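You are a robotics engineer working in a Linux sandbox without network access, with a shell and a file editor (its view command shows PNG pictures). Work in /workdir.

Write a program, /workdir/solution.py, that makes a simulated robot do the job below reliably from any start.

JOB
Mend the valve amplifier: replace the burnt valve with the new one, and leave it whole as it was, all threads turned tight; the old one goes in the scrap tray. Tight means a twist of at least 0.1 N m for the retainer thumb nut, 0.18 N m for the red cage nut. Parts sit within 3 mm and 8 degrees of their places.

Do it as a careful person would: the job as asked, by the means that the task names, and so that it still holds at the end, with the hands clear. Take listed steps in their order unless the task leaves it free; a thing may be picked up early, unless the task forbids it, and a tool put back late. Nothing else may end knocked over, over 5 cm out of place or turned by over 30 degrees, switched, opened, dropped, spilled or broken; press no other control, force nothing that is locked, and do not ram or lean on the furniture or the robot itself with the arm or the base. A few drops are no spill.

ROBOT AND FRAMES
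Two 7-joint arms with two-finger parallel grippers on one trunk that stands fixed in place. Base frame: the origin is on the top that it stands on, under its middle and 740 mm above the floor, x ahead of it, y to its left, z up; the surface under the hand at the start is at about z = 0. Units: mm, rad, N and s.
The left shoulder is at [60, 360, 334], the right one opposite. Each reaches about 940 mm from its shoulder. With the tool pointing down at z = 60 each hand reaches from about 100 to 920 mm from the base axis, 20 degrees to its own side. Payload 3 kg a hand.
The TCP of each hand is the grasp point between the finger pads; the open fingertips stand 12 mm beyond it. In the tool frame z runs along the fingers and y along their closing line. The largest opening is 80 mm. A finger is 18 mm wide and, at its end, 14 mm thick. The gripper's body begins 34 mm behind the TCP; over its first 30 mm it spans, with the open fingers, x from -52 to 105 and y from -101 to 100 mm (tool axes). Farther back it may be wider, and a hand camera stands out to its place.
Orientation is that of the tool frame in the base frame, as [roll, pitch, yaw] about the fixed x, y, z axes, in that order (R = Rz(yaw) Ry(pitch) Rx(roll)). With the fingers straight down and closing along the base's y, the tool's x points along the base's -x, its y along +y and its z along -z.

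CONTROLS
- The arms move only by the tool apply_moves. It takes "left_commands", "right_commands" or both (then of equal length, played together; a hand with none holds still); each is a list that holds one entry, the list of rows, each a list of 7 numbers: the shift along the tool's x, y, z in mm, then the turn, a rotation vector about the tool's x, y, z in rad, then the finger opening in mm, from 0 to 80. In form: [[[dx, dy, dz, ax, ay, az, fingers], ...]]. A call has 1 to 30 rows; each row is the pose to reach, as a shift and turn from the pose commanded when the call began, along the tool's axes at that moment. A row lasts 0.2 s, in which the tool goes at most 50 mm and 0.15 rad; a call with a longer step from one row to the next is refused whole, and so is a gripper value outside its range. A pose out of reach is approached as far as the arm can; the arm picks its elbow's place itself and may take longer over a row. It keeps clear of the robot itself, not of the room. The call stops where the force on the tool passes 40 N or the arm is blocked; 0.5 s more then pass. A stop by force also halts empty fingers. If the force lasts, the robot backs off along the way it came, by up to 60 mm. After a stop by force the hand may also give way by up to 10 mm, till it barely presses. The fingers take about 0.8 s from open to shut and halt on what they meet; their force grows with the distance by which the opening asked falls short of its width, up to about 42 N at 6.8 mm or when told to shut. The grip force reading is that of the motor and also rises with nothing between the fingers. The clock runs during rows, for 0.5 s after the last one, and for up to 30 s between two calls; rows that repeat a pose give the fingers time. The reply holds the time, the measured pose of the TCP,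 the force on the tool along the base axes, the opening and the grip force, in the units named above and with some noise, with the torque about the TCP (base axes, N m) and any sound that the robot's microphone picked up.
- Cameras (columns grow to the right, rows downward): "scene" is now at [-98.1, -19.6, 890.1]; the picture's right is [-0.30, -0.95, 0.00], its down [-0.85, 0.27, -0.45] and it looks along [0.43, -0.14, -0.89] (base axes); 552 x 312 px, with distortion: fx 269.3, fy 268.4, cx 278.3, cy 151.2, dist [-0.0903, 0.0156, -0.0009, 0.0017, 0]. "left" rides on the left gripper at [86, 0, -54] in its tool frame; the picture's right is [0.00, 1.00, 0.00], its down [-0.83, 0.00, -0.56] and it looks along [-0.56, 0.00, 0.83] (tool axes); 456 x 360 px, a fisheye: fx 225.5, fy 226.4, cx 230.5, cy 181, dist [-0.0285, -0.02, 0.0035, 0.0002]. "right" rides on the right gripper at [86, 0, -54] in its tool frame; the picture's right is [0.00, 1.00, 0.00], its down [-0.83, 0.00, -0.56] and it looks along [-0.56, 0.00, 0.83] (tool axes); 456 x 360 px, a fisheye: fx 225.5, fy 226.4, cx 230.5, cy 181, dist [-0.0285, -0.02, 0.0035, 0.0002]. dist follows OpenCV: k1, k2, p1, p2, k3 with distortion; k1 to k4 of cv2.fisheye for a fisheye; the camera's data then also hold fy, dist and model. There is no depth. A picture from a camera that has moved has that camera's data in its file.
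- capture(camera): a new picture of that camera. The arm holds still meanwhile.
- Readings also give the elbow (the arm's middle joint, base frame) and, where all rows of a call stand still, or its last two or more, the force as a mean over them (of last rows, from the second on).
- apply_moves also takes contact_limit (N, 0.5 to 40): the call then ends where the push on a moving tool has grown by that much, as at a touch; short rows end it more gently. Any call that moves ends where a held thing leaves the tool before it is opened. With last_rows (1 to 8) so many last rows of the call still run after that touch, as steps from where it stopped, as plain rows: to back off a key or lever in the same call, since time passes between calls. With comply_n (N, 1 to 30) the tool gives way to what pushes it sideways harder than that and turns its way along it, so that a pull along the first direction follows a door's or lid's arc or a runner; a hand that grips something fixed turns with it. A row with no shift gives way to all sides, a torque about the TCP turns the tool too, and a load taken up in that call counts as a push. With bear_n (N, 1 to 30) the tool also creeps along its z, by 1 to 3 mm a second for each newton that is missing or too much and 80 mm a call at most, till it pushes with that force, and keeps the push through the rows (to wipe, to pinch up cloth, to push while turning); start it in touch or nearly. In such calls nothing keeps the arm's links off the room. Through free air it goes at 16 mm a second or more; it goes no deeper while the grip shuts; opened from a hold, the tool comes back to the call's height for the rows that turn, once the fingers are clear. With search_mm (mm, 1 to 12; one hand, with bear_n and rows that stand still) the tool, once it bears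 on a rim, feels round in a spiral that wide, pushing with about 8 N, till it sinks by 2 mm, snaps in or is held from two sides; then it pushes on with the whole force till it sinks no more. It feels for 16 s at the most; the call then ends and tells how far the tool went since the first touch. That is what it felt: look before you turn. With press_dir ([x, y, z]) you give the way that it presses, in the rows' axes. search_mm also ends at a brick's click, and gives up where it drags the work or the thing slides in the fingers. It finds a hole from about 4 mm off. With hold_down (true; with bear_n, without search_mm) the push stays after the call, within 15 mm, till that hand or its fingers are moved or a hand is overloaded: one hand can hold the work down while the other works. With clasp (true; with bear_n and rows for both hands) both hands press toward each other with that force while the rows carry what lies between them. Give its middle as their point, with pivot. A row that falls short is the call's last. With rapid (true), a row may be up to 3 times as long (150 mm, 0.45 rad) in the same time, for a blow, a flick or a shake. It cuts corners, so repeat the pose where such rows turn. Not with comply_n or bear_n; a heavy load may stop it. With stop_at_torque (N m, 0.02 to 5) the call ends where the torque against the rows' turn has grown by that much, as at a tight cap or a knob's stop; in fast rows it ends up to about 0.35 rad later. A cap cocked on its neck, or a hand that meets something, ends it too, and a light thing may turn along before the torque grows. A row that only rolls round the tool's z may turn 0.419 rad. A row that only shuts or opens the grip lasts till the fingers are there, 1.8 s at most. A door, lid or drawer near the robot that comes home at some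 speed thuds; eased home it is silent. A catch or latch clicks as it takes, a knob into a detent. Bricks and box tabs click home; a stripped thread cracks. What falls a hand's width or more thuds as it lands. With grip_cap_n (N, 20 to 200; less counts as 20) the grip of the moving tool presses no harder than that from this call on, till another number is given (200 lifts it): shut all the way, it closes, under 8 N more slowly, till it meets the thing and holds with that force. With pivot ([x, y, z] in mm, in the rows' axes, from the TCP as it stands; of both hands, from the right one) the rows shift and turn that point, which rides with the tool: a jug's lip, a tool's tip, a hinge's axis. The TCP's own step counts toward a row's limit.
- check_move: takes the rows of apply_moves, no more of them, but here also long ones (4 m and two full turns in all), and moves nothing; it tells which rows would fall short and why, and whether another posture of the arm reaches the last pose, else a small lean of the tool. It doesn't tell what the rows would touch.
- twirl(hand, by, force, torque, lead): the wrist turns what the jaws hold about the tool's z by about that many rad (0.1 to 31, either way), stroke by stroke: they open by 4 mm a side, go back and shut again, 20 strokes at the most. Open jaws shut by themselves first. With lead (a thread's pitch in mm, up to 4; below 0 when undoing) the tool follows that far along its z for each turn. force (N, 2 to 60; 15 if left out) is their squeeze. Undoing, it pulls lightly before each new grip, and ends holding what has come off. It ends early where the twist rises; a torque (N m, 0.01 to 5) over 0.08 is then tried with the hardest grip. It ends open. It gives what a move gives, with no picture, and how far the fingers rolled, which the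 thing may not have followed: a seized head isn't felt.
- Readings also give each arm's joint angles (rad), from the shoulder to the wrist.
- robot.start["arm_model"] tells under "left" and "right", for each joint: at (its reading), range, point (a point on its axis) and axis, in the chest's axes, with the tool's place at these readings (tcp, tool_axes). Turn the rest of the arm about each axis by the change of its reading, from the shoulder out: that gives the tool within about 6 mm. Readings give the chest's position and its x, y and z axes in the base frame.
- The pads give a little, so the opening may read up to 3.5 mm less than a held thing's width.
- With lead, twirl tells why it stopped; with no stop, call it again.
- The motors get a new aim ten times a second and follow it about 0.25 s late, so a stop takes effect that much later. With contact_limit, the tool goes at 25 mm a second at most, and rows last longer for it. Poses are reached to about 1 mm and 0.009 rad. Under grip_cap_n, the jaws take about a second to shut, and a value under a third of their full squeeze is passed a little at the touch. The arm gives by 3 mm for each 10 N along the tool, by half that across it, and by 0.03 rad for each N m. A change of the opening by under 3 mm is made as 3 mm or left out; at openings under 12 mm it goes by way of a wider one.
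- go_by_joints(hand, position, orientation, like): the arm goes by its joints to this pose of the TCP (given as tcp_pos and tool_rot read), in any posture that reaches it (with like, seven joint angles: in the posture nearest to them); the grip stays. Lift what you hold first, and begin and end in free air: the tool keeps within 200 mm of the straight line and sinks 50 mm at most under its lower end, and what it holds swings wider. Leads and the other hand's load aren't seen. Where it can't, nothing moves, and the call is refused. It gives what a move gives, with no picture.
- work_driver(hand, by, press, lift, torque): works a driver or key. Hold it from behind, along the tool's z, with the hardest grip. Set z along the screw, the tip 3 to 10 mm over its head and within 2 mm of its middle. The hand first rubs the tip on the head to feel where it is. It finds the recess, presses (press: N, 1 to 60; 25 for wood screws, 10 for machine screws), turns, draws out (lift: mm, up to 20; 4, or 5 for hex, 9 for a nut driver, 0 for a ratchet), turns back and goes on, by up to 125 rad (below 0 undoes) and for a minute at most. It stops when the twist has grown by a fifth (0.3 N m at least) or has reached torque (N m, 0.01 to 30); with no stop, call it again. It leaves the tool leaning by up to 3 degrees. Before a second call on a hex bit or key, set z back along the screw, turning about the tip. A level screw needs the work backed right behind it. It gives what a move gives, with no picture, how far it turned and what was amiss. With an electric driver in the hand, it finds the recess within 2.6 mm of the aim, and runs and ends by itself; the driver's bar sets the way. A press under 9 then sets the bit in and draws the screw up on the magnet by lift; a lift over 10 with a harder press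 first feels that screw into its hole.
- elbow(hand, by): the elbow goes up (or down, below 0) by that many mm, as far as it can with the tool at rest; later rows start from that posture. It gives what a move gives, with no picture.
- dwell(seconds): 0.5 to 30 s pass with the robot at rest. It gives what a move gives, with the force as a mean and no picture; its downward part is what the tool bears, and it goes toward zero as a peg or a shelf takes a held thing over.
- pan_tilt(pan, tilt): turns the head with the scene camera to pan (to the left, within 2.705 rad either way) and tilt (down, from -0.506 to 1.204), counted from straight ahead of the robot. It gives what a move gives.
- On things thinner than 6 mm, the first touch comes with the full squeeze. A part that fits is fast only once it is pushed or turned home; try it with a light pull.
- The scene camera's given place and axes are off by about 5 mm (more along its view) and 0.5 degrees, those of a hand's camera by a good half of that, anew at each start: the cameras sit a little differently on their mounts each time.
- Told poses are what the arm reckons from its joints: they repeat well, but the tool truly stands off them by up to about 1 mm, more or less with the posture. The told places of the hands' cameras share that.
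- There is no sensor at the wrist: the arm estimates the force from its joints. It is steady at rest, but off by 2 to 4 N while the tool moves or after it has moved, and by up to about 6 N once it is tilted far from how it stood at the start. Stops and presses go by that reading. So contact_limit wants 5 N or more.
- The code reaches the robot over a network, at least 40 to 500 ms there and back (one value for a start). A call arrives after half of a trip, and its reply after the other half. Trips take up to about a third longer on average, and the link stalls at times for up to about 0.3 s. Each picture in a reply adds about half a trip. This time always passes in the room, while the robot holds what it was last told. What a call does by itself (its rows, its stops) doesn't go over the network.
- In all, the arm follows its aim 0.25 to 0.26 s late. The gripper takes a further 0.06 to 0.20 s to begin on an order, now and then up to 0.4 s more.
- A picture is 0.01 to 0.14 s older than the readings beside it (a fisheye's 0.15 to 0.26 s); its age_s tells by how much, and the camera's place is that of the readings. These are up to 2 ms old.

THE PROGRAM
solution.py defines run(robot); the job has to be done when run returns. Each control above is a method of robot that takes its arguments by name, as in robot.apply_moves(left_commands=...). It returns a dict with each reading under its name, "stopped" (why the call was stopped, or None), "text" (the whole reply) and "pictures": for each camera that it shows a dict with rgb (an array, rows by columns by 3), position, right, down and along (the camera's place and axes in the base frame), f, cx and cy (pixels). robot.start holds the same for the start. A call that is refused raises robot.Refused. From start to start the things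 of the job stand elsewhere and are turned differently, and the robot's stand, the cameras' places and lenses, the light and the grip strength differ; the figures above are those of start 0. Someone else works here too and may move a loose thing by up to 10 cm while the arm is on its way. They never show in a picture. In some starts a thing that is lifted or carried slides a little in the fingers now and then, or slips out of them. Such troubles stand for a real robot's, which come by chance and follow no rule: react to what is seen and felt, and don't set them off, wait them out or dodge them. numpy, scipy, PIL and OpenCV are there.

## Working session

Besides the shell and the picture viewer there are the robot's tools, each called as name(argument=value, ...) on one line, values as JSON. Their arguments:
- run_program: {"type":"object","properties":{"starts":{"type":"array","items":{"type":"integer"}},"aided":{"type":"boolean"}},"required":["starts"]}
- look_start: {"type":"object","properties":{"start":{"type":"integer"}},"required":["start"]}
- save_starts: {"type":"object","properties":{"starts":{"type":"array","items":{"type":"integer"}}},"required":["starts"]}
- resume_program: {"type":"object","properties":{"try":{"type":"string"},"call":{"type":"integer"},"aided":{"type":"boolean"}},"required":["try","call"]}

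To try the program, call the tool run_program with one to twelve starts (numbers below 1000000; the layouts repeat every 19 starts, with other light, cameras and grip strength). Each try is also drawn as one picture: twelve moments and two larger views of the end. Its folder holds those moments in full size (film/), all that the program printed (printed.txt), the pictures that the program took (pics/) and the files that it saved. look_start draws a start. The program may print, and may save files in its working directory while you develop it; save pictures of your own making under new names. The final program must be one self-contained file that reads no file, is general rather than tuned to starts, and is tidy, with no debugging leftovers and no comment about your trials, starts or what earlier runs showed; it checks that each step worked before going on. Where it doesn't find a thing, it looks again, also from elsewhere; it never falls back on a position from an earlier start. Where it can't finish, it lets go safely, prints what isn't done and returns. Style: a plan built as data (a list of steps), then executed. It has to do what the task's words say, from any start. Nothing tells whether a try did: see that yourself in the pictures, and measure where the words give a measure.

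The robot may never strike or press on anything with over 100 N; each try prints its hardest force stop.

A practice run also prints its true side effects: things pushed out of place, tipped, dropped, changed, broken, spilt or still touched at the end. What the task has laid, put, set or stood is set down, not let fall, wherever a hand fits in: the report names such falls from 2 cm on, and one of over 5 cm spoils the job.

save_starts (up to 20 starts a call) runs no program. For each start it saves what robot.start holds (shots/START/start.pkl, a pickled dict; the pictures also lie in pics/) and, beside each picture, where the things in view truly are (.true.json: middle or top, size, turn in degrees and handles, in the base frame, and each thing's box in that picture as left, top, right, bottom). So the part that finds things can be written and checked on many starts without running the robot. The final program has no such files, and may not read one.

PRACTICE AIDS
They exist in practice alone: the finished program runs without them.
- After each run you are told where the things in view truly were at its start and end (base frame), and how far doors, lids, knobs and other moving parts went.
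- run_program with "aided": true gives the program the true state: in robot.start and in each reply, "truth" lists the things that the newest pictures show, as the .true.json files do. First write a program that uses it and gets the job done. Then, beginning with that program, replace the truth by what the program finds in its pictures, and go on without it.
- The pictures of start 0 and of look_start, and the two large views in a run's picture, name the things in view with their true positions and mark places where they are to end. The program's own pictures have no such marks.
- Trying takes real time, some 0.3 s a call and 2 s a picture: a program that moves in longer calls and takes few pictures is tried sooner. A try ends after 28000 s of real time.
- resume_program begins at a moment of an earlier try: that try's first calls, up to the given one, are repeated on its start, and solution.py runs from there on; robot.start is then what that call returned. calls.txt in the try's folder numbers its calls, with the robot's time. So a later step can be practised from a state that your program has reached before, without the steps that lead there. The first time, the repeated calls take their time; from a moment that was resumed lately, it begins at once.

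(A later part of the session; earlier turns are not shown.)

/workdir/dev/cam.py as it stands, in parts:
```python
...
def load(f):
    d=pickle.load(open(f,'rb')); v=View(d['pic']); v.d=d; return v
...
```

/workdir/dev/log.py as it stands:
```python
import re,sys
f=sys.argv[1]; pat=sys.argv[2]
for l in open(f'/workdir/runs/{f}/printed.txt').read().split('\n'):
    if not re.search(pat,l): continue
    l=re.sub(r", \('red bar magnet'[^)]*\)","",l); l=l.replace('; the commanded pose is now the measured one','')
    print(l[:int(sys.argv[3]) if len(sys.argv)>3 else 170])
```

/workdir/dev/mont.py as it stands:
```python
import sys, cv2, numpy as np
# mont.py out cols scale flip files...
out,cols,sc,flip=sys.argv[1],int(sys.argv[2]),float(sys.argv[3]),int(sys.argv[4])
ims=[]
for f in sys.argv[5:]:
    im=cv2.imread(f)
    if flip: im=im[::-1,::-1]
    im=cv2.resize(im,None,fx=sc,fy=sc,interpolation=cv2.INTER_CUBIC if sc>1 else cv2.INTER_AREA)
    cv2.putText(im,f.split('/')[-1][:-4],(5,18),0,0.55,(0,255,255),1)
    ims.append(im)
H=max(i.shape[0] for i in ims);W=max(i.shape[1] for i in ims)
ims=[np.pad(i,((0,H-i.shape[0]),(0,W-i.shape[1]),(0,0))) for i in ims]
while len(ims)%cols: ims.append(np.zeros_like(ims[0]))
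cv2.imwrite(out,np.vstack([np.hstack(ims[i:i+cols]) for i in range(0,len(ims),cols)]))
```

```bash
cd /workdir; cat e8.py; cat t3.py; cat t8.py; cat mont.py; cat log.py
```

```text
cat: e8.py: No such file or directory
cat: t3.py: No such file or directory
cat: t8.py: No such file or directory
cat: mont.py: No such file or directory
cat: log.py: No such file or directory
```

```bash
cd /workdir/dev; ls; wc -l *.py; cat core.py
```

```text
aid.py
cam.py
core.py
e1.py
e2.py
e3.py
e4.py
e5.py
e6.py
e7.py
e8.py
fake.py
kin.py
lib0.py
log.py
m1.png
m2.png
mk.sh
mont.py
mounts011.pkl
ov1.png
ov2.png
overview.py
room.py
t1.py
t10.py
t11.py
t12.py
t2.py
t3.py
t4.py
t5.py
t6.py
t7.py
t8.py
t9.py
vis.py
   23 aid.py
   45 cam.py
  199 core.py
   27 e1.py
   14 e2.py
   12 e3.py
   45 e4.py
   31 e5.py
   22 e6.py
   33 e7.py
  126 e8.py
   33 fake.py
   26 kin.py
   89 lib0.py
    6 log.py
   14 mont.py
   18 overview.py
   31 room.py
    9 t1.py
    8 t10.py
   18 t11.py
   25 t12.py
   13 t2.py
   51 t3.py
   18 t4.py
   15 t5.py
   13 t6.py
   14 t7.py
   25 t8.py
   10 t9.py
  150 vis.py
 1163 total
import math

import cv2
import numpy as np
from scipy.optimize import least_squares, minimize
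from scipy.spatial.transform import Rotation

rad = math.radians
UP = np.array([0.0, 0.0, 1.0])
TOOL_DOWN = np.diag([-1.0, 1.0, -1.0])
SHOULDERS = {"left": np.array([60.0, 360.0]), "right": np.array([60.0, -360.0])}
TIP = 12.0                      # the fingertips stand this far beyond the TCP


class Trouble(Exception):
    """A step did not work out."""


# ---------------------------------------------------------------- geometry

def vec(*values):
    return np.array(values, float)


def unit(v):
    return v / np.linalg.norm(v)


def heading(angle):
    return vec(math.cos(angle), math.sin(angle), 0.0)


def wrap(angle):
    return (angle + math.pi) % (2 * math.pi) - math.pi


def turn(rotvec):
    return Rotation.from_rotvec(rotvec).as_matrix()


def rotvec(matrix):
    return Rotation.from_matrix(matrix).as_rotvec()


def level(point, z):
    return vec(point[0], point[1], z)


def pointing_down(yaw):
    """Tool axes with the fingers down; at yaw 0 they close along y, the camera toward the robot."""
    return turn(UP * yaw) @ TOOL_DOWN


def swing_between(a, b):
    """The shortest rotation vector that takes direction a to direction b."""
    axis = np.cross(a, b)
    size = np.linalg.norm(axis)
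    return axis * (math.atan2(size, a @ b) / size) if size > 1e-9 else np.zeros(3)


def swing_and_yaw(axes):
    """Split tool axes into a yaw about the vertical and the swing that follows it."""
    swing = swing_between(-UP, axes[:, 2])
    flat = turn(swing).T @ axes
    return swing, math.atan2(-flat[1, 0], -flat[0, 0])


# ---------------------------------------------------------------- hands

class Hand:
    """One arm. It keeps the commanded pose, as all rows count from there."""

    WRIST = (rad(-186), rad(94))        # the left tool's yaw, counted from the arm's bearing

    def __init__(self, robot, side):
        self.robot, self.side = robot, side
        self.sign = 1 if side == "left" else -1
        self.reply = robot.start
        self.opening = 80.0
        self.resync()

    def read(self, name):
        return np.array(self.reply[f"{self.side}_{name}"], float)

    @property
    def pos(self):
        return self.read("tcp_pos")

    @property
    def axes(self):
        return Rotation.from_euler("xyz", self.read("tool_rot")).as_matrix()

    @property
    def width(self):
        return float(self.read("grip_width"))

    def resync(self):
        self.aim, self.aim_axes = self.pos, self.axes

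    def bearing(self, point):
        x, y = point[:2] - SHOULDERS[self.side]
        return math.atan2(y, x)

    @property
    def yaw(self):
        """The commanded yaw, unwrapped as the wrist stands."""
        yaw = swing_and_yaw(self.aim_axes)[1]
        near = self.bearing(self.aim) + self.sign * self.read("joint angles")[6]
        return near + wrap(yaw - near)

    def yaw_range(self, point):
        ends = [self.bearing(point) + self.sign * end for end in self.WRIST]
        return min(ends), max(ends)

    def play(self, rows, **options):
        rows = [[float(value) for value in row] for row in rows]
        self.reply = self.robot.apply_moves(**{self.side + "_commands": [rows]}, **options)
        self.opening = rows[-1][6]
        if self.reply["stopped"] or "bear_n" in options:
            self.resync()
        else:
            self.aim = self.aim + self.aim_axes @ rows[-1][:3]
            self.aim_axes = self.aim_axes @ turn(rows[-1][3:6])
        return self.reply["stopped"]

    def follow(self, poses, **options):
        """Pass through (position, axes) poses, one to a row. Returns why it stopped, if it did."""
        while poses:
            rows = []
            for position, axes in poses[:30]:
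                spin = rotvec(self.aim_axes.T @ axes)
                if rows and np.linalg.norm(spin) > 2.6:
                    break
                rows.append([*(self.aim_axes.T @ (position - self.aim)), *spin, self.opening])
            poses = poses[len(rows):]
            stopped = self.play(rows, **options)
            if stopped:
                return stopped
        return None

    def plot(self, stations, step):
        """Poses along straight legs through the stations, turning the way that the wrist allows."""
        position, swing, yaw = self.aim, swing_and_yaw(self.aim_axes)[0], self.yaw
        poses = []
        for goal, axes in stations:
            goal_swing, goal_yaw = swing, yaw
            if axes is not None:
                goal_swing, goal_yaw = swing_and_yaw(axes)
                middle = np.mean(self.yaw_range(goal))
                goal_yaw = middle + wrap(goal_yaw - middle)
            angle = abs(goal_yaw - yaw) + np.linalg.norm(goal_swing - swing)
            count = max(1, math.ceil(np.linalg.norm(goal - position) / step), math.ceil(angle / 0.145))
            for part in np.arange(1, count + 1) / count:
                poses.append((position + part * (goal - position),
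                              turn(swing + part * (goal_swing - swing))
                              @ pointing_down(yaw + part * (goal_yaw - yaw))))
            poses.append(poses[-1])
            position, swing, yaw = goal, goal_swing, goal_yaw
        return poses[:-1]

    def go(self, position, axes=None, step=45.0, via=(), **options):
        stations = [*via, (np.array(position, float), axes)]
        return self.follow(self.plot(stations, step), **options)

    def travel(self, position, axes, height, step=45.0):
        """Up to the height, across and down to the pose."""
        high = max(height, position[2])
        via = [(level(position, high), axes)]
        if self.aim[2] < high - 2:
            via.insert(0, (level(self.aim, max(self.aim[2], min(high, height))), None))
        if high < position[2] + 2:
            via.pop()
        return self.go(position, axes, step, via)

    def place(self, position, axes=None, within=0.3):
        """Take up a pose in free air exactly. The arm ignores tiny steps, so it comes from above."""
        axes = self.aim_axes if axes is None else axes
        for _ in range(4):
            self.go(position, axes, 30.0, via=[(position - 5 * axes[:, 2], axes)])
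            self.play([[0, 0, 0, 0, 0, 0, self.opening]])
            miss = self.pos - position
            if np.linalg.norm(miss) < within:
                return
            self.aim = self.aim + 0.8 * miss

    def fingers(self, opening, **options):
        return self.play([[0, 0, 0, 0, 0, 0, opening]], **options)

    def roll_rows(self, start, end, opening, lift=0.0, step=0.41):
        """Rows that turn about the tool's z from one angle to another, counter-clockwise from above."""
        count = max(1, math.ceil(abs(end - start) / step))
        return [[0, 0, -lift, 0, 0, -angle, opening] for angle in np.linspace(start, end, count + 1)[1:]]

    def roll_to(self, yaw):
        return self.play(self.roll_rows(0.0, yaw - self.yaw, self.opening))

    def look(self):
        self.shot = self.robot.capture(camera=self.side)
        return self.shot["pictures"][self.side]
```

```bash
cd /workdir/dev; cat vis.py; cat room.py; cat aid.py; cat mk.sh; cat fake.py
```

```text
# ---------------------------------------------------------------- pictures

class View:
    """A picture with its camera. The mount is a small shift and turn of the camera in its own axes."""

    def __init__(self, picture, mount=np.zeros(6)):
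        self.picture = picture
        self.rgb = picture["rgb"].astype(np.float32)
        told = np.array([picture["right"], picture["down"], picture["along"]], float).T
        told = Rotation.from_matrix(told).as_matrix()
        self.eye = np.array(picture["position"], float) + told @ mount[:3]
        self.axes = told @ turn(mount[3:])
        self.focal = vec(picture["f"], picture["fy"])
        self.centre = vec(picture["cx"], picture["cy"])

    def project(self, points):
        """Pixels of points; those outside the lens's field get a pixel outside the picture."""
        seen = (np.asarray(points, float) - self.eye) @ self.axes
        k = self.picture["dist"]
        off_axis = np.hypot(seen[..., 0], seen[..., 1]) + 1e-9
        angle = np.arctan2(off_axis, seen[..., 2])
        if self.picture["model"] == "fisheye":
            bent = angle * np.polyval([k[3], k[2], k[1], k[0], 1], angle ** 2)
        else:
            bent = np.tan(angle) * np.polyval([k[4], k[1], k[0], 1], np.tan(angle) ** 2)
        pixels = seen[..., :2] * (bent / off_axis)[..., None] * self.focal + self.centre
        return np.where((angle < 1.0)[..., None], pixels, -100.0)

    def sample(self, points):
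        """Colours at a grid of points, black where they are out of sight."""
        pixels = self.project(points).astype(np.float32)
        return np.clip(cv2.remap(self.rgb, pixels[..., 0], pixels[..., 1], cv2.INTER_CUBIC), 0, 255)


class Chart:
    """A view laid flat on the level plane through a point: rows run along y, columns along x."""

    def __init__(self, view, middle, reach, cell):
        self.middle, self.cell, self.half = np.array(middle, float), cell, round(reach / cell)
        steps = np.arange(-self.half, self.half + 1) * cell
        self.points = self.middle + np.stack([*np.meshgrid(steps, steps), np.zeros((steps.size,) * 2)], -1)
        self.rgb = view.sample(self.points)

    def point(self, column, row):
        return self.middle + vec(column - self.half, row - self.half, 0) * self.cell

    def lookup(self, layer, points):
        cells = ((points - self.middle)[..., :2] / self.cell + self.half).astype(np.float32)
        cells = cells.reshape(1, -1, 2) if cells.ndim < 3 else cells
        values = cv2.remap(layer, cells[..., 0], cells[..., 1], cv2.INTER_LINEAR, borderMode=cv2.BORDER_REPLICATE)
        return values.reshape(points.shape[:-1])


def redness(rgb):
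    red, green, blue = np.moveaxis(rgb, -1, 0)
    return (red - green - 1.5 * np.abs(green - blue)) / (red + 25)


def yellowness(rgb):
    red, green, blue = np.moveaxis(rgb, -1, 0)
    return (np.minimum(red, 1.35 * green) - blue) / (red + 25)


def blur(image, sigma):
    return cv2.GaussianBlur(image, (0, 0), sigma)


def edge_field(rgb, sigma):
    """Edges as doubled-angle vectors, whose length levels off at 1 for a clear edge."""
    smooth = blur(np.log(rgb + 30), sigma)
    gx, gy = (cv2.Sobel(smooth, cv2.CV_32F, *order) * sigma / 8 for order in ((1, 0), (0, 1)))
    strength = (gx * gx + gy * gy).sum(-1)
    field = np.stack([(gx * gx - gy * gy).sum(-1), (2 * gx * gy).sum(-1)], -1)
    return field / (np.sqrt(strength + 1e-9) * (np.sqrt(strength) + 0.08))[..., None]


def circle(radius, x=0.0, y=0.0, span=math.pi):
    """An outline: rows of x, y and the direction across the edge, about a millimetre apart."""
    angles = np.linspace(-span, span, max(24, round(2 * span * radius)), endpoint=False)
    return np.column_stack([x + radius * np.cos(angles), y + radius * np.sin(angles), angles])


def lengthwise(start, end, *offsets):
    return np.array([(x, sign * y, math.pi / 2) for x in np.arange(start, end + 0.1)
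                     for y in offsets for sign in (-1, 1)])


def crosswise(reach, *places):
    return np.array([(x, y, 0.0) for x in places for y in np.arange(-reach, reach + 0.1)])


def placed(outline, x, y, yaw):
    """The outline's points in the plane and the doubled-angle vectors of its edges."""
    points = np.column_stack([outline[:, :2], np.zeros(len(outline))]) @ turn(UP * yaw).T + vec(x, y, 0)
    across = 2 * (outline[:, 2] + yaw)
    return points, np.column_stack([np.cos(across), np.sin(across)])


def match_outline(view, outline, around, reach, yaws, cell, likely=None):
    """The place and yaw at which a level outline lies best on the picture's edges, and how well (to 1)."""
    size = np.linalg.norm(outline[:, :2], axis=1).max()
    chart = Chart(view, around, reach + size + 4 * cell, cell)
    field = edge_field(chart.rgb, 1.5)
    half = math.ceil(size / cell) + 1
    bonus = 0.0 if likely is None else likely(chart)[half:-half, half:-half]
    best = (-np.inf, None)
    for yaw in yaws:
        points, edges = placed(outline, 0, 0, yaw)
        columns, rows = (np.round(points[:, :2] / cell).astype(int) + half).T
        stamp = np.zeros((2 * half + 1, 2 * half + 1, 2), np.float32)
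        np.add.at(stamp, (rows, columns), edges / len(edges))
        _, score, _, (column, row) = cv2.minMaxLoc(cv2.matchTemplate(field, stamp, cv2.TM_CCORR) + bonus)
        if score > best[0]:
            best = score, vec(*chart.point(column + half, row + half)[:2], yaw * size)
    layers = cv2.split(field)

    def misfit(pose):
        points, edges = placed(outline, pose[0], pose[1], pose[2] / size)
        return -np.mean(sum(chart.lookup(layer, points) * edge for layer, edge in zip(layers, edges.T)))

    fit = minimize(misfit, best[1], method="Nelder-Mead",
                   options={"initial_simplex": best[1] + cell * np.eye(4, 3), "xatol": 0.03})
    return level(fit.x, around[2]), fit.x[2] / size, -fit.fun


def blobs(chart, mask):
    """The points of each connected patch of a mask, the largest first."""
    count, labels = cv2.connectedComponents(mask.astype(np.uint8))
    sizes = np.bincount(labels.ravel())
    return [chart.points[labels == label] for label in sorted(range(1, count), key=lambda n: -sizes[n])[:12]]


def fit_disc(view, guess, radius, colour):
    """The middle of a round top, from its far rim, where its colour gives way to the background."""
    middle, radii = np.array(guess, float), np.linspace(radius - 3.5, radius + 3.5, 36)
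    for _ in range(3):
        away = middle - view.eye
        angles = math.atan2(away[1], away[0]) + np.linspace(-1.6, 1.6, 48)
        spokes = np.column_stack([np.cos(angles), np.sin(angles), 0 * angles])
        tint = view.sample(middle + spokes[:, None] * radii[None, :, None]) @ colour
        inside, outside = tint[:, :6].mean(1, keepdims=True), tint[:, -6:].mean(1, keepdims=True)
        share = np.clip((tint - outside) / np.maximum(inside - outside, 5), 0, 1).mean(1)
        rim = (middle + spokes * (radii[0] + 7 * share)[:, None])[:, :2]
        fit = least_squares(lambda xy: np.linalg.norm(rim - xy, axis=1) - radius, middle[:2],
                            loss="cauchy", f_scale=0.25)
        middle = level(fit.x, middle[2])
    sound = (np.abs(fit.fun) < 0.7) & (inside - outside > 12).ravel()
    return middle, sound.mean()


# ---------------------------------------------------------------- room for the hand

def solid(x_range, y_range, top):
    """Points on the sides and the top of a block that stands on the table."""
    xs, ys = (np.linspace(*span, 2 + int((span[1] - span[0]) / 7)) for span in (x_range, y_range))
    points = np.stack(np.meshgrid(xs, ys, np.linspace(4, top, 2 + int(top / 10))), -1).reshape(-1, 3)
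    return points[np.isin(points[:, 0], x_range) | np.isin(points[:, 1], y_range) | (points[:, 2] == top)]


def hand_blocks(opening):
    """The hand in its own axes: x from, x to, |y| from, |y| to, and how far along z each part reaches."""
    half = opening / 2
    return np.array([(-10.5, 10.5, half, half + 14, TIP), (-10.5, 10.5, half, half + 20, -8),
                     (-12, 12, half, half + 26, -15), (-21, 21, 0, 102, -34), (-52, 0, 0, 22, -38),
                     (72, 115, 0, 16, -45), (0, 72, 0, 16, -58), (-50, 50, 0, 50, -105), (-30, 30, 0, 92, -108)])


def clearance(position, axes, opening, obstacles):
    """The least gap between the obstacles' points and the hand on its way in along the fingers."""
    x, y, z = ((obstacles - position) @ axes).T
    y, blocks = np.abs(y), hand_blocks(opening)[:, :, None]
    gaps = np.stack([np.maximum(blocks[:, 0] - x, x - blocks[:, 1]),
                     np.maximum(blocks[:, 2] - y, y - blocks[:, 3]), z - blocks[:, 4]])
    return np.linalg.norm(np.maximum(gaps, 0), axis=0).min(initial=50.0)


def lowest_point(position, axes, opening):
    corners = [(x, y, z) for *xs, _, reach, z in hand_blocks(opening) for x in xs for y in (-reach, reach)]
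    return (position + np.array(corners) @ axes.T)[:, 2].min()

# ---- development only
import os as _os, pickle as _pickle, time as _time
_T0=_time.time()
START=int(_os.getcwd().split('start')[-1]) if 'start' in _os.getcwd() else -1
TRUTH={}
def _truth(rep):
    k=0
    for t in (rep.get('truth') or []):
        nm=t['name']
        if nm=='retainer thumb nut': nm+=str(k); k+=1
        TRUTH[nm]=t
def tell(*names):
    print('   TRUE',[(k.replace('retainer thumb ',''),[int(c) for c in t['centre']],int(t['yaw']),t['tilt']) for k,t in TRUTH.items() if any(n in k for n in names)])
def show(h,tag=''):
    l=h.reply; s=h.side
    extra={k:v for k,v in l.items() if not k.startswith(('left','right','chest','head','text','truth','pictures','stopped','arm_','stops')) and k!='t'}
    print(tag,'t',l['t'],s[0],l[s+'_tcp_pos'],'d',np.round(h.pos-h.aim,1).tolist(),'yaw %.1f'%math.degrees(h.yaw),'F',l[s+'_force'],'Tz',l[s+'_wrist_torque'][2],'w',l[s+'_grip_width'],l[s+'_grasp_force'],(l['stopped'] or '')[:140],extra or '',flush=True)
def snap(h,name):
    TRUTH_before=dict(TRUTH); pic=h.look(); _truth(h.shot)
    _pickle.dump({'pic':pic,'truth':h.shot.get('truth'),'last':{k:v for k,v in h.reply.items() if k not in('pictures','truth','arm_model')}},open(name+'.pkl','wb'))
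    cv2.imwrite(name+'.png',pic['rgb'][:,:,::-1])
    return pic
#!/bin/bash
cd /workdir; cat "$@" > solution.py; python3 -m py_compile solution.py && echo ok
"""A stand-in robot without physics: only checks that a program's calls are well formed."""
import pickle, json, numpy as np, sys, os, math, copy
from scipy.spatial.transform import Rotation as Rot
class Refused(Exception): pass
class Fake:
    Refused=Refused
    def __init__(s,n):
        s.start=pickle.load(open(f'/workdir/shots/{n}/start.pkl','rb')); s.t=0
        s.start['truth']=sum((json.load(open(f'/workdir/shots/{n}/pics/000_{c}.true.json'))['things'] for c in ('scene','left','right')),[])
        s.st={k:v for k,v in s.start.items()}
    def apply_moves(s,left_commands=None,right_commands=None,**kw):
        for h,c in (('left',left_commands),('right',right_commands)):
            if c is None: continue
            rows=np.array(c[0]); assert 1<=len(rows)<=30,len(rows); prev=np.zeros(7); prevR=np.eye(3)
            p=np.array(s.st[h+'_tcp_pos']); R=Rot.from_euler('xyz',s.st[h+'_tool_rot']).as_matrix(); dq=0
            for r in rows:
                Rr=Rot.from_rotvec(r[3:6]).as_matrix(); d=Rot.from_matrix(prevR.T@Rr).as_rotvec(); dq+=d[2]
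                assert np.linalg.norm(r[:3]-prev[:3])<=50.01,rows
                assert np.linalg.norm(d)<=0.1501 or (np.linalg.norm(d[:2])<1e-6 and abs(d[2])<=0.419),(d,rows)
                prev=r; prevR=Rr
            s.t+=len(rows)*.2+.7; sg=1 if h=='left' else -1; p2=p+R@r[:3]
            az=lambda p: math.atan2(p[1]-360*sg,p[0]-60)
            q=list(s.st[h+'_joint angles']); q[6]+=sg*(-dq-(az(p2)-az(p))); s.st[h+'_joint angles']=q
            if not -3.65<q[6]<2.08: print('WRIST',h,q[6])
            s.st[h+'_tcp_pos']=np.round(p2,1).tolist(); s.st[h+'_tool_rot']=Rot.from_matrix(R@Rr).as_euler('xyz').tolist(); s.st[h+'_grip_width']=r[6]
        s.st['t']=round(s.t,1); return dict(s.st)
    def capture(s,camera): return {k:s.st[k] for k in ('pictures','truth','stopped')}
    def dwell(s,seconds): return dict(s.st)
    def go_by_joints(s,hand,position,orientation,like=None):
        s.st[hand+'_tcp_pos']=list(position); s.st[hand+'_tool_rot']=list(orientation); s.st[hand+'_joint angles']=list(like); return dict(s.st)
if __name__=='__main__':
    n=int(sys.argv[1]); os.makedirs(f'/tmp/start{n}',exist_ok=True); os.chdir(f'/tmp/start{n}'); sys.path.insert(0,'/workdir')
    import solution; solution.run(Fake(n))
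```

```bash
cd /workdir/dev; cat e8.py; cat t3.py; cat t8.py; cat mont.py; cat log.py
```

```text
def stroke(h,a_from,a_to,gap,dz=0.0,pull=0.0,drop=0.0,**kw):
    """open, go back to a_from, shut, turn to a_to; drop first lowers by that, dz shifts while open"""
    y=h.yaw; rows=[]
    if drop: rows.append([0,0,drop,0,0,0,h.opening])
    rows.append([0,0,drop,0,0,0,gap])
    up=dz-drop
    if dz: rows.append([0,0,-up,0,0,0,gap])
    rows+=h.roll_rows(0,a_from-y,gap,up)
    rows.append(rows[-1][:6]+[0])
    rows+=h.roll_rows(a_from-y,a_to-y,0,up)
    if pull: rows.append([0,0,-up-pull,0,0,rows[-1][5],0])
    if len(rows)>30:
        k=[i for i,r in enumerate(rows) if r[6]==0 and i>1][0]
        h.play(rows[:k]); base=np.array(rows[k-1][:6]+[0]); return h.play([np.array(r)-base for r in rows[k:]],**kw)
    return h.play(rows,**kw)

def unscrew(h,P,lo,hi,gap,pitch,rise,name,cap):
    total=0; drop=0; h.opening=gap
    h.travel(P+[0,0,30],pointing_down(lo),215); h.place(P+[0,0,0]); show(h,name+' at'); snap(h,name+'_at')
    h.fingers(0,grip_cap_n=cap); show(h,'shut')
    for k in range(40):
        total+=hi-lo; pull=3.5 if total>4.0*2*math.pi else 0
        stroke(h,lo,hi,gap,dz=rise*(hi-lo)/2/math.pi if k else 0,pull=pull,drop=drop); drop=pull
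        show(h,'%s %.2f'%(name,total/2/math.pi))
        if pull and h.pos[2]-h.aim[2]>-1.2: break
    snap(h,name+'_free'); tell(name[:3])
    return total

def set_down(h,spot,yaw,zt,name,gap,height=215):
    h.travel(level(spot,zt+40),pointing_down(yaw),height,step=35); snap(h,name+'_over'); show(h,name+' over')
    h.place(level(spot,zt+4)); h.go(level(spot,zt-1.5),step=2.8); show(h,name+' down')
    p=h.pos; h.go(p+[0,0,0]); h.fingers(gap); h.go(p+[0,0,45],step=25); snap(h,name+'_parked')
    return p

def pick(h,p,yaw,gap,name,cap,height=215):
    h.opening=gap
    h.travel(p+[0,0,45],pointing_down(yaw),height); snap(h,name+'_look')
    h.place(p+[0,0,0.2]); h.fingers(0,grip_cap_n=cap); show(h,name+' got'); h.go(p+[0,0,40],step=15); snap(h,name+'_lifted')

def screw_on(h,P,zfree,lo,hi,gap,rise,name,total,off,cap):
    Q=level(P,zfree)
    h.travel(Q+[0,0,25],pointing_down(hi),215,step=35); h.place(Q+off+[0,0,14]); snap(h,name+'_above'); tell(name[:3]); show(h,'above')
    h.go(Q+off+[0,0,5],step=3); show(h,'half')
    h.go(Q+off+[0,0,-1.2],step=3); show(h,'on'); 
    if h.pos[2]-zfree>2:
        h.play([[0,0,0,0,0,0,0]]*3,bear_n=6,search_mm=4); show(h,'search')
    snap(h,name+'_on'); tell(name[:3])
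    h.go(Q+[0,0,-1.2],step=3)
    h.roll_to(lo); show(h,'first'); done=hi-lo
    h.go(h.aim+[0,0,4.2]); show(h,'pulltest'); drop=3
    while done+hi-lo<total-2*math.pi*1.1:
        stroke(h,hi,lo,gap,dz=-rise*(hi-lo)/2/math.pi,drop=drop); drop=0; done+=hi-lo
    show(h,'%s run %.2f'%(name,done/2/math.pi)); snap(h,name+'_run'); tell(name[:3])
    for k in range(8):
        h.fingers(gap); h.roll_to(hi); h.place(P); h.fingers(0,grip_cap_n=cap); show(h,'grip')
        y=h.yaw
        st=h.play(h.roll_rows(0,lo-hi,0,step=0.2),stop_at_torque=0.2); done+=y-h.yaw; show(h,'%s tight %.2f'%(name,done/2/math.pi))
        if st:
            snap(h,name+'_t'); tell(name[:3])
            for j in range(3):
                if h.yaw-0.1>lo: h.play(h.roll_rows(0,-0.1,0,step=0.05)); show(h,'more')
            snap(h,name+'_t2'); tell(name[:3])
            break
    h.fingers(gap); show(h,'open'); h.go(h.aim+[0,0,30])

def run(robot):
    _truth(robot.start); L=Hand(robot,'left'); R=Hand(robot,'right')
    N=level(TRUTH['red cage nut']['centre'],0)
    R.travel(vec(400,-450,400),pointing_down(0),400)
    L.travel(N+[0,0,330],pointing_down(0),380); snap(L,'s0')
    lo,hi=L.yaw_range(N)
    for i,(y,z,o) in enumerate([(hi,215,0),(rad(-45),260,25),(rad(-135),200,0),(lo,260,-30),(lo,200,0),(rad(-135),290,40),(rad(-45),200,0),(hi,290,0)][:5]):
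        ax=pointing_down(y); L.roll_to(y); L.go(N+[0,0,z]+ax[:,0]*abs(o)+ax[:,1]*o,ax); L.play([[0,0,0,0,0,0,80]]); snap(L,f'cal{i}')
    E=[0,0.5,1.0,1.5,2.0,2.5][START%6]; off=E*heading(START*1.1); print('OFFSET',off)
    spots={n:N+[dx,400,0] for n,dx in (('red',140),('nutA',200),('nutB',260),('ret',330))}
    P0=N+[0,0,175.5]
    t0=unscrew(L,P0,lo,hi,38,1.0,1.0,'red',30); zred=L.aim[2]-3.5
    L.go(L.aim+[0,0,20],step=5); snap(L,'red_up'); tell('red')
    pr=set_down(L,spots['red'],rad(-90),14.5,'red',40); tell('red')
    L.opening=70; L.travel(N+[0,0,215],pointing_down(rad(-90)),215); snap(L,'cage_look'); L.place(N+[0,0,147]); snap(L,'cage_at'); L.fingers(0,grip_cap_n=200); show(L,'cage'); snap(L,'cage_ref')
    L.go(N+[0,0,285],step=14); snap(L,'cage_up'); tell('cage'); show(L)
    pc=set_down(L,N+[270,562,0],0,95,'cage',75,285); tell('cage')
    V=N+[0,-65,0]; L.opening=80
    L.travel(V+[0,0,230],pointing_down(0),230); snap(L,'in0')
    L.go(V+[0,0,200],pointing_down(rad(-180))); snap(L,'in1')
    PA=N+[0,-96,157.7]; PB=N+[0,-34,157.7]
    loA,hiA=L.yaw_range(PA)
    tA=unscrew(L,PA,loA,hiA,26,0.8,0,'nutA',200); L.go(L.aim+[0,0,20],step=5); snap(L,'nutA_up'); tell('nut0','nut1')
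    pA=set_down(L,spots['nutA'],rad(-90),15.5,'nutA',30); tell('nut0','nut1')
    loB,hiB=rad(-146),rad(-34)
    tB=unscrew(L,PB,loB,hiB,26,0.8,0,'nutB',200); L.go(L.aim+[0,0,20],step=5); snap(L,'nutB_up'); tell('nut0','nut1')
    pB=set_down(L,spots['nutB'],rad(-90),15.5,'nutB',30); tell('nut0','nut1')
    L.opening=48; L.travel(V+[0,0,200],pointing_down(rad(-90)),215); snap(L,'ret_look'); L.place(V+[0,0,147.5]); L.fingers(0,grip_cap_n=30); show(L,'ret'); snap(L,'ret_ref')
    L.go(V+[0,0,185],step=5); snap(L,'ret_up'); tell('retainer')
    pT=set_down(L,spots['ret'],rad(-90),13.5,'ret',50); tell('valve retainer')
    L.opening=42; L.travel(V+[0,0,200],pointing_down(0),215); snap(L,'old0'); L.go(V+[0,0,185],pointing_down(rad(-45))); snap(L,'old1')
    L.place(V+[0,0,122]); show(L,'old at'); L.fingers(0,grip_cap_n=200); show(L,'old'); snap(L,'old_ref')
    for k in range(7): L.go(L.aim+[0,0,3]); show(L,'pull')
    L.go(V+[0,0,160],step=10); snap(L,'old_up'); tell('burnt')
    L.go(V+[0,0,250],step=20); L.go(V+[40,-45,250]); snap(L,'socket'); L.go(V+[0,0,250])
    dy=rad([0,4,8,12,-6,-10,-16,0][START%8]); print('YAW OFF',math.degrees(dy))
    L.go(V+off+[0,0,150],pointing_down(rad(-45)+dy),step=25); L.place(V+off+[0,0,143]); snap(L,'old_above'); tell('burnt')
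    for k in range(9):
        L.go(L.aim+[0,0,-3]); show(L,'push')
        if L.read('force')[2]>22: break
    if L.pos[2]>124:
        L.go(L.pos); L.play([[0,0,0,0,0,0,0]]*3,bear_n=22,search_mm=4); show(L,'search')
    snap(L,'old_in'); tell('burnt')
    if L.pos[2]>124:
        L.go(V+[0,0,150]); L.go(V+[0,0,150],pointing_down(rad(-45))); L.place(V+[0,0,143]); L.go(V+[0,0,116],step=3); show(L,'again')
    L.go(L.pos); L.fingers(42); L.go(V+[0,0,185],step=20); snap(L,'old_done'); tell('burnt')
    pick(L,pT,rad(-90),50,'ret',30); L.travel(V+[0,0,185],pointing_down(rad(-90)),215,step=35); L.place(V+off+[0,0,168]); snap(L,'ret_above'); tell('valve retainer')
    L.go(V+off+[0,0,146],step=3); show(L,'ret on')
    if L.pos[2]>150:
        L.go(L.pos); L.play([[0,0,0,0,0,0,0]]*3,bear_n=6,search_mm=4); show(L,'search')
    L.go(L.pos); L.fingers(48); L.go(V+[0,0,200],step=20); snap(L,'ret_done'); tell('valve retainer')
    pick(L,pA,rad(-90),30,'nutA',200); screw_on(L,PA,157.7,loA,hiA,26,0,'nutA',tA,off,25)
    pick(L,pB,rad(-90),30,'nutB',200); screw_on(L,PB,157.7,loB,hiB,26,0,'nutB',tB,off,25)
    pick(L,pc,0,75,'cage',200,230); L.travel(N+[0,0,285],pointing_down(rad(-90)),285,step=35); snap(L,'cage_above'); tell('valve cage')
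    L.go(N+off+[0,0,175],step=20); L.place(N+off+[0,0,168]); snap(L,'cage_near'); tell('valve cage'); L.go(N+off+[0,0,145],step=3); show(L,'cage on')
    if L.pos[2]>149:
        L.go(L.pos); L.play([[0,0,0,0,0,0,0]]*3,bear_n=8,search_mm=4); show(L,'search')
    L.go(L.pos); L.fingers(70); L.go(N+[0,0,215],step=30); snap(L,'cage_done'); tell('valve cage')
    pick(L,pr,rad(-90),40,'red',30); screw_on(L,P0,zred,lo,hi,38,1.0,'red',t0,off,25)
    L.go(N+[0,0,260]); snap(L,'end'); tell('valve','nut'); print('real',_time.time()-_T0)
import sys,pickle
exec(open('dev/core.py').read()); exec(open('dev/vis.py').read())
def ld(f):
    d=pickle.load(open(f,'rb')); return d
def coarse(view,guess,tint,radius,level):
    ch=Chart(view,guess,35,0.5); m=(blur(tint(ch.rgb),1.0)>level).astype(np.uint8)
    n,lab,st,cen=cv2.connectedComponentsWithStats(m)
    k=1+np.argmax(st[1:,4]); P=ch.points[lab==k]; away=unit(level_(guess-view.eye))
    side=np.cross(UP,away); far=np.percentile(P@away,99.5); 
    c=away*(far-radius)+side*np.mean(P@side); return vec(c[0],c[1],guess[2])
level_=lambda p:level(p,0)
def arc(view,c,tint,radius,span,free=False):
    for _ in range(2):
        away=math.atan2(*(c-view.eye)[1::-1]); a=away+np.linspace(-span,span,48); r=np.linspace(radius-3.5,radius+3.5,36)
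        D=np.stack([np.cos(a),np.sin(a),0*a],-1); rgb=view.sample(c+D[:,None]*r[None,:,None])
        ins=rgb[:,:6].mean(1); out=rgb[:,-6:].mean(1)
        f=tint(rgb); fi=f[:,:6].mean(1); fo=f[:,-6:].mean(1)
        t=np.clip((f-fo[:,None])/(fi-fo)[:,None],0,1); e=r[0]+t.mean(1)*7
        P=c+D*e[:,None]
        s=least_squares(lambda x:np.linalg.norm(P[:,:2]-x[:2],axis=1)-(x[2] if free else radius),[*c[:2],radius],loss='soft_l1',f_scale=0.15)
        c=vec(*s.x[:2],c[2])
    return c,np.median(np.linalg.norm(P[:,:2]-c[:2],axis=1))
def tens(view,c,radius):
    ch=Chart(view,c,radius+5,0.2); F=edge_field(ch.rgb,2.0); o=circle(radius)
    def sc(x):
        P=np.column_stack([o[:,0]+x[0],o[:,1]+x[1],0*o[:,0]])+c
        return -np.mean(ch.lookup(F[...,0].copy(),P)*np.cos(2*o[:,2])+ch.lookup(F[...,1].copy(),P)*np.sin(2*o[:,2]))
    g=np.arange(-1.5,1.51,0.1); S=np.array([[sc((x,y)) for x in g] for y in g]); i,j=np.unravel_index(S.argmin(),S.shape)
    return c+vec(g[j],g[i],0),-S.min()
lin=lambda rgb: rgb[...,0]-rgb[...,1]/2-rgb[...,2]/2
liny=lambda rgb: rgb[...,0]/2+rgb[...,1]/2-rgb[...,2]
def calib(pics,N,meth,Z):
    mount=np.zeros(6); c=level(N,Z)
    for it in range(2):
        obs=[]
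        for p in pics:
            v=View(p,mount); q=coarse(v,c,redness,13.5,0.15); q,r=meth(v,q); obs.append((v.project(q),np.linalg.norm(q-v.eye),r))
        def res(x):
            out=[x[:3]/2.5*0.15,x[3:6]/0.006*0.15]
            for p,(uv,d,_) in zip(pics,obs): out.append((View(p,x[:6]).project(vec(x[6],x[7],Z))-uv)*d/225)
            return np.concatenate(out)
        s=least_squares(res,[*mount,*c[:2]],x_scale=[1,1,1,.003,.003,.003,1,1]); mount=s.x[:6]; c=vec(*s.x[6:],Z)
    return mount,c,s.fun[6:],[o[2] for o in obs]
if __name__=='__main__':
  for name,meth in (('arc',lambda v,q:arc(v,q,lin,13.5,1.6)),('arcfree',lambda v,q:arc(v,q,lin,13.5,1.6,True)),('tens',lambda v,q:tens(v,arc(v,q,lin,13.5,1.6)[0],13.3))):
    print(name)
    for s in range(6):
        ds=[ld(f'runs/011_start{s}/{n}.pkl') for n in ('s0','cal0','cal1','cal2','cal3','cal4')]
        N=np.array([t for t in ds[1]['truth'] if t['name']=='red cage nut'][0]['centre'])
        m,c,r,rr=calib([d['pic'] for d in ds],N,meth,178.0)
        print(s,np.round(m[:3],1),np.round(np.degrees(m[3:]),2),'N err',np.round(c[:2]-N[:2],2),'rms %.2f'%np.sqrt((r**2).mean()),np.round(rr,2))
for f in ('core','vis','room'): exec(open(f'dev/{f}.py').read())
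import json,itertools,time
AMP=[((-43,133),(-127,123),52),((-61,-43),(-9,15),44),((-61,-43),(48,72),44),((-4,4),(-4,4),175),((-4,4),(-38,-30),153),((-4,4),(-100,-92),153),((-15,15),(30,95),112),((42,130),(-110,115),132)]
def things(s):
    T={}
    for c in ('scene','left','right'):
        for t in json.load(open(f'shots/{s}/pics/000_{c}.true.json'))['things']: T.setdefault(t['name'],t)
    return T
OFF={0:(79,-232,-68),1:(-28,-229,200),2:(41,-263,7),3:(-99,-54,-39),4:(-92,-75,10),5:(-24,-261,180),6:(10,-176,260),7:(160,-196,97),8:(-91,-180,192),9:(70,-196,258),10:(25,-179,3),11:(85,-238,102),12:(-78,-26,82),13:(-111,-54,6),14:(-102,-20,-68),15:(41,-266,13),16:(-83,-173,-72),17:(-101,-169,249),18:(-67,-210,79)}
BL={1:(214,-70,-68),5:(266,-195,-90),8:(197,-70,-93),4:(316,-245,-90)}
if __name__=='__main__':
  for s in range(19):
    T=things(s); N=level(T['red cage nut']['centre'],0)
    ob=[solid(*b)+N for b in AMP]+[solid((-93,147),(-492,-302),16)+N]
    b=T.get('valve holding block'); b=(*b['centre'][:2],b['yaw']) if b else BL.get(s)
    if b: ob.append(solid((-30,30),(-30,30),21)@turn(UP*rad(b[2])).T+level(b,0))
    ob=np.vstack(ob); dx,dy,az=OFF[s]; C=N+[dx,dy,15]; u=heading(rad(az)); ob=ob[np.linalg.norm(ob[:,:2]-C[:2],axis=1)<190]
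    res=[]; t0=time.time()
    for a,side,beta,lam in itertools.product((50,57,64),(1,-1),(0,15,-15,30,-30),(0,8,-8,15,-15,21,-21)):
        ax=turn(u*rad(lam))@np.column_stack([side*u,np.cross(-UP,side*u),-UP])@turn(vec(0,rad(beta),0))
        P=C+u*(a-42.5); back=-turn(u*rad(lam))@(-UP)
        d=max(0,(1.5-lowest_point(P,ax,38))/back[2])
        if d>9: continue
        cl=clearance(P+d*back,ax,38,ob); res.append((min(cl,8)-abs(lam)*0.1-abs(beta)*0.04-abs(a-55)*.02,cl,a,side,beta,lam,d))
    res.sort(reverse=True); print(s,'block',b and np.round(np.array(b[:2])-N[:2]),[np.round(r[1:],1).tolist() for r in res[:2]],'%.1fs'%(time.time()-t0))
import sys, cv2, numpy as np
# mont.py out cols scale flip files...
out,cols,sc,flip=sys.argv[1],int(sys.argv[2]),float(sys.argv[3]),int(sys.argv[4])
ims=[]
for f in sys.argv[5:]:
    im=cv2.imread(f)
    if flip: im=im[::-1,::-1]
    im=cv2.resize(im,None,fx=sc,fy=sc,interpolation=cv2.INTER_CUBIC if sc>1 else cv2.INTER_AREA)
    cv2.putText(im,f.split('/')[-1][:-4],(5,18),0,0.55,(0,255,255),1)
    ims.append(im)
H=max(i.shape[0] for i in ims);W=max(i.shape[1] for i in ims)
ims=[np.pad(i,((0,H-i.shape[0]),(0,W-i.shape[1]),(0,0))) for i in ims]
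while len(ims)%cols: ims.append(np.zeros_like(ims[0]))
cv2.imwrite(out,np.vstack([np.hstack(ims[i:i+cols]) for i in range(0,len(ims),cols)]))
import re,sys
f=sys.argv[1]; pat=sys.argv[2]
for l in open(f'/workdir/runs/{f}/printed.txt').read().split('\n'):
    if not re.search(pat,l): continue
    l=re.sub(r", \('red bar magnet'[^)]*\)","",l); l=l.replace('; the commanded pose is now the measured one','')
    print(l[:int(sys.argv[3]) if len(sys.argv)>3 else 170])
```

View /workdir/start0/pics/000_scene.png

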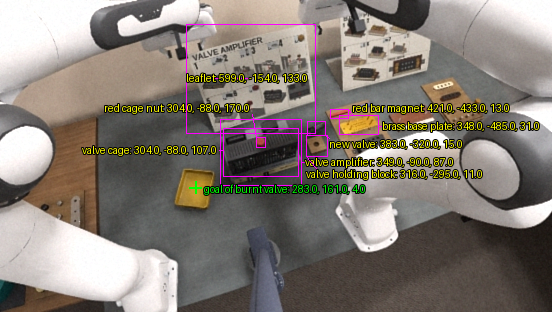

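```bash
cd /workdir; cat dev/t11.py dev/t12.py; ls runs/011_start0 | head -100; ls shots; cat shots/0/pics/000_scene.true.json | python3 -c "import json,sys; d=json.load(sys.stdin); [print(t) for t in d['things']]"
```

```text
exec(open('dev/t3.py').read().split("if __name__")[0])
import glob
sys.path.insert(0,'dev'); from cam import gridded
M=pickle.load(open('dev/mounts011.pkl','rb'))
ims=[]
for s in range(6):
    c=[]
    for f in glob.glob(f'runs/011_start{s}/*.pkl'):
        d=ld(f); t=[t for t in d['truth'] if t['name']=='new valve']
        if not t or 'cage' in f: continue
        v=View(d['pic'],M[s]); C=np.array(t[0]['centre']); e=v.eye-C; c.append((np.linalg.norm(e)+1.5*np.linalg.norm(e[:2]),f,v,C,t[0]['yaw'],e))
    c.sort(key=lambda x:x[0]); col=[]
    for _,f,v,C,yaw,e in (c[0],c[2],c[5]):
        u=heading(rad(yaw+90)); w=np.cross(UP,u); a=(np.arange(300)-149.5)*0.4; b=(np.arange(160)-79.5)*0.4
        im=v.sample(C+a[:,None,None]*u+b[None,:,None]*w); im=np.clip(im*1.4,0,255).astype(np.uint8)
        im=gridded(im,0.4,0,0,10); cv2.putText(im,'%d,%d,%d'%(e@u,e@w,e[2]),(20,290),0,0.45,(255,255,255),1); col.append(im)
    ims.append(np.hstack(col))
cv2.imwrite('dev/m1.png',np.vstack([np.hstack(ims[:3]),np.hstack(ims[3:])]))
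exec(open('dev/t3.py').read().split("if __name__")[0])
import glob
M=pickle.load(open('dev/mounts011.pkl','rb'))
# mean look of the valve
acc=[];accl=[]
for s in range(6):
    for f in glob.glob(f'runs/011_start{s}/*.pkl'):
        d=ld(f); t=[t for t in d['truth'] if t['name']=='new valve']
        if not t or 'cage' in f: continue
        v=View(d['pic'],M[s]); C=np.array(t[0]['centre']); e=v.eye-C
        if np.linalg.norm(e[:2])>0.55*e[2]: continue
        u=heading(rad(t[0]['yaw']+93)); w=np.cross(UP,u); a=(np.arange(240)-119.5)*0.5; b=(np.arange(120)-59.5)*0.5
        im=v.sample(C+a[None,:,None]*u+b[:,None,None]*w)
        if (im.sum(-1)==0).mean()>0.02: continue
        acc.append((s,edge_field(im,1.5),im))
out=[]
for s in range(6):
    A=[a for a in acc if a[0]==s]
    if not A: continue
    print(s,len(A)); F=np.mean([a[1] for a in A],0); im=np.mean([a[2] for a in A],0)
    out.append(np.hstack([im[:,:,::-1]*1.3,np.dstack([np.clip(F[...,0],0,1),np.abs(F[...,1]),np.clip(-F[...,0],0,1)])*300]))
im=cv2.resize(np.clip(np.vstack(out),0,255).astype(np.uint8),None,fx=2,fy=2)
for k in range(-5,6):
    cv2.putText(im,str(k*10),(480+240+k*40-5,12),0,0.4,(255,255,255),1); cv2.line(im,(720+k*40,14),(720+k*40,22),(255,255,255))
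cv2.imwrite('dev/m1.png',im)
cage_above.pkl
cage_above.png
cage_at.pkl
cage_at.png
cage_done.pkl
cage_done.png
cage_lifted.pkl
cage_lifted.png
cage_look.pkl
cage_look.png
cage_near.pkl
cage_near.png
cage_over.pkl
cage_over.png
cage_parked.pkl
cage_parked.png
cage_ref.pkl
cage_ref.png
cage_up.pkl
cage_up.png
cal0.pkl
cal0.png
cal1.pkl
cal1.png
cal2.pkl
cal2.png
cal3.pkl
cal3.png
cal4.pkl
cal4.png
calls.txt
end.pkl
end.png
film
film.png
in0.pkl
in0.png
in1.pkl
in1.png
nutA_above.pkl
nutA_above.png
nutA_at.pkl
nutA_at.png
nutA_free.pkl
nutA_free.png
nutA_lifted.pkl
nutA_lifted.png
nutA_look.pkl
nutA_look.png
nutA_on.pkl
nutA_on.png
nutA_over.pkl
nutA_over.png
nutA_parked.pkl
nutA_parked.png
nutA_run.pkl
nutA_run.png
nutA_t.pkl
nutA_t.png
nutA_t2.pkl
nutA_t2.png
nutA_up.pkl
nutA_up.png
nutB_above.pkl
nutB_above.png
nutB_at.pkl
nutB_at.png
nutB_free.pkl
nutB_free.png
nutB_lifted.pkl
nutB_lifted.png
nutB_look.pkl
nutB_look.png
nutB_on.pkl
nutB_on.png
nutB_over.pkl
nutB_over.png
nutB_parked.pkl
nutB_parked.png
nutB_run.pkl
nutB_run.png
nutB_t.pkl
nutB_t.png
nutB_t2.pkl
nutB_t2.png
nutB_up.pkl
nutB_up.png
old0.pkl
old0.png
old1.pkl
old1.png
old_above.pkl
old_above.png
old_done.pkl
old_done.png
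old_in.pkl
old_in.png
old_ref.pkl
old_ref.png
old_up.pkl
0
1
10
11
12
13
14
15
16
17
18
2
3
4
5
6
7
8
9
{'name': 'valve cage', 'centre': [304.0, -88.0, 107.0], 'size': [224.0, 54.0, 109.0], 'yaw': -90.0, 'tilt': 0, 'foot_top_z': [52.0, 161.0], 'box': [223, 128, 298, 176]}
{'name': 'new valve', 'centre': [383.0, -320.0, 15.0], 'size': [32.0, 32.0, 85.0], 'yaw': -158.0, 'tilt': 93, 'foot_top_z': [-8.0, 38.0], 'box': [307, 121, 325, 135]}
{'name': 'red cage nut', 'centre': [304.0, -88.0, 170.0], 'size': [28.0, 28.0, 17.0], 'yaw': -90.0, 'tilt': 0, 'foot_top_z': [161.0, 178.0], 'box': [256, 137, 265, 147]}
{'name': 'burnt valve', 'centre': [304.0, -153.0, 96.0], 'size': [32.0, 32.0, 85.0], 'yaw': -90.0, 'tilt': 0, 'foot_top_z': [53.0, 139.0]}
{'name': 'scrap', 'top': [283.0, 161.0, 4.0], 'size': [104.0, 124.0], 'yaw': -114.0}
{'name': 'leaflet', 'centre': [599.0, -154.0, 133.0], 'size': [420.0, 193.0, 265.0], 'yaw': -87.0, 'tilt': 0, 'foot_top_z': [0.0, 265.0], 'box': [186, 24, 315, 133]}
{'name': 'valve amplifier', 'centre': [349.0, -90.0, 87.0], 'size': [250.0, 175.0, 174.0], 'yaw': -90.0, 'tilt': 0, 'foot_top_z': [0.0, 174.0], 'box': [220, 119, 301, 185]}
{'name': 'red bar magnet', 'centre': [421.0, -433.0, 13.0], 'size': [74.0, 11.0, 10.0], 'yaw': -90.0, 'tilt': 0, 'foot_top_z': [8.0, 18.0], 'box': [330, 109, 348, 118]}
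{'name': 'valve holding block', 'centre': [316.0, -295.0, 11.0], 'size': [60.0, 60.0, 21.0], 'yaw': -90.0, 'tilt': 0, 'foot_top_z': [0.0, 21.0], 'box': [306, 135, 327, 156]}
{'name': 'brass base plate', 'centre': [348.0, -485.0, 31.0], 'size': [144.0, 50.0, 32.0], 'yaw': -90.0, 'tilt': 0, 'foot_top_z': [15.0, 47.0], 'box': [339, 115, 378, 134]}
```

```bash
cd /workdir; python3 dev/t11.py; python3 - <<'E'
import pickle,glob,json
for s in (0,3,7):
    d=pickle.load(open(f'shots/{s}/start.pkl','rb')); print(d.keys() if s==0 else '', d['left_tcp_pos'],d['right_tcp_pos'],d['head pan, tilt'] if 'head pan, tilt' in d else None)
print({k:(v if k!='rgb' else v.shape) for k,v in d['pictures']['scene'].items()})
E
```

```text
dict_keys(['stopped', 'text', 't', 'left_tcp_pos', 'left_tool_rot', 'left_force', 'left_wrist_torque', 'left_grip_width', 'left_grasp_force', 'left_joint angles', 'left_elbow', 'right_tcp_pos', 'right_tool_rot', 'right_force', 'right_wrist_torque', 'right_grip_width', 'right_grasp_force', 'right_joint angles', 'right_elbow', 'chest position', 'chest axes', 'head pan, tilt', 'pictures', 'arm_model']) [566.3, 52.6, 348.9] [425.0, -338.1, 435.5] [-0.305, 1.098]
 [654.2, 42.3, 335.3] [469.4, -342.2, 339.9] [0.133, 1.168]
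 [483.2, 44.9, 417.7] [433.3, -354.5, 345.8] [0.093, 1.061]
{'position': array([-92.8,   6.2, 892.6]), 'right': array([ 0.0927, -0.9957,  0.    ]), 'down': array([-0.8689, -0.0809, -0.4883]), 'along': array([ 0.4862,  0.0453, -0.8727]), 'f': 248.8, 'cx': 278.3, 'cy': 151.2, 'fy': 248.0, 'dist': array([-0.0903,  0.0156, -0.0009,  0.0017,  0.    ]), 'model': 'radial', 'age_s': 0.03, 'rgb': (312, 552, 3)}
```

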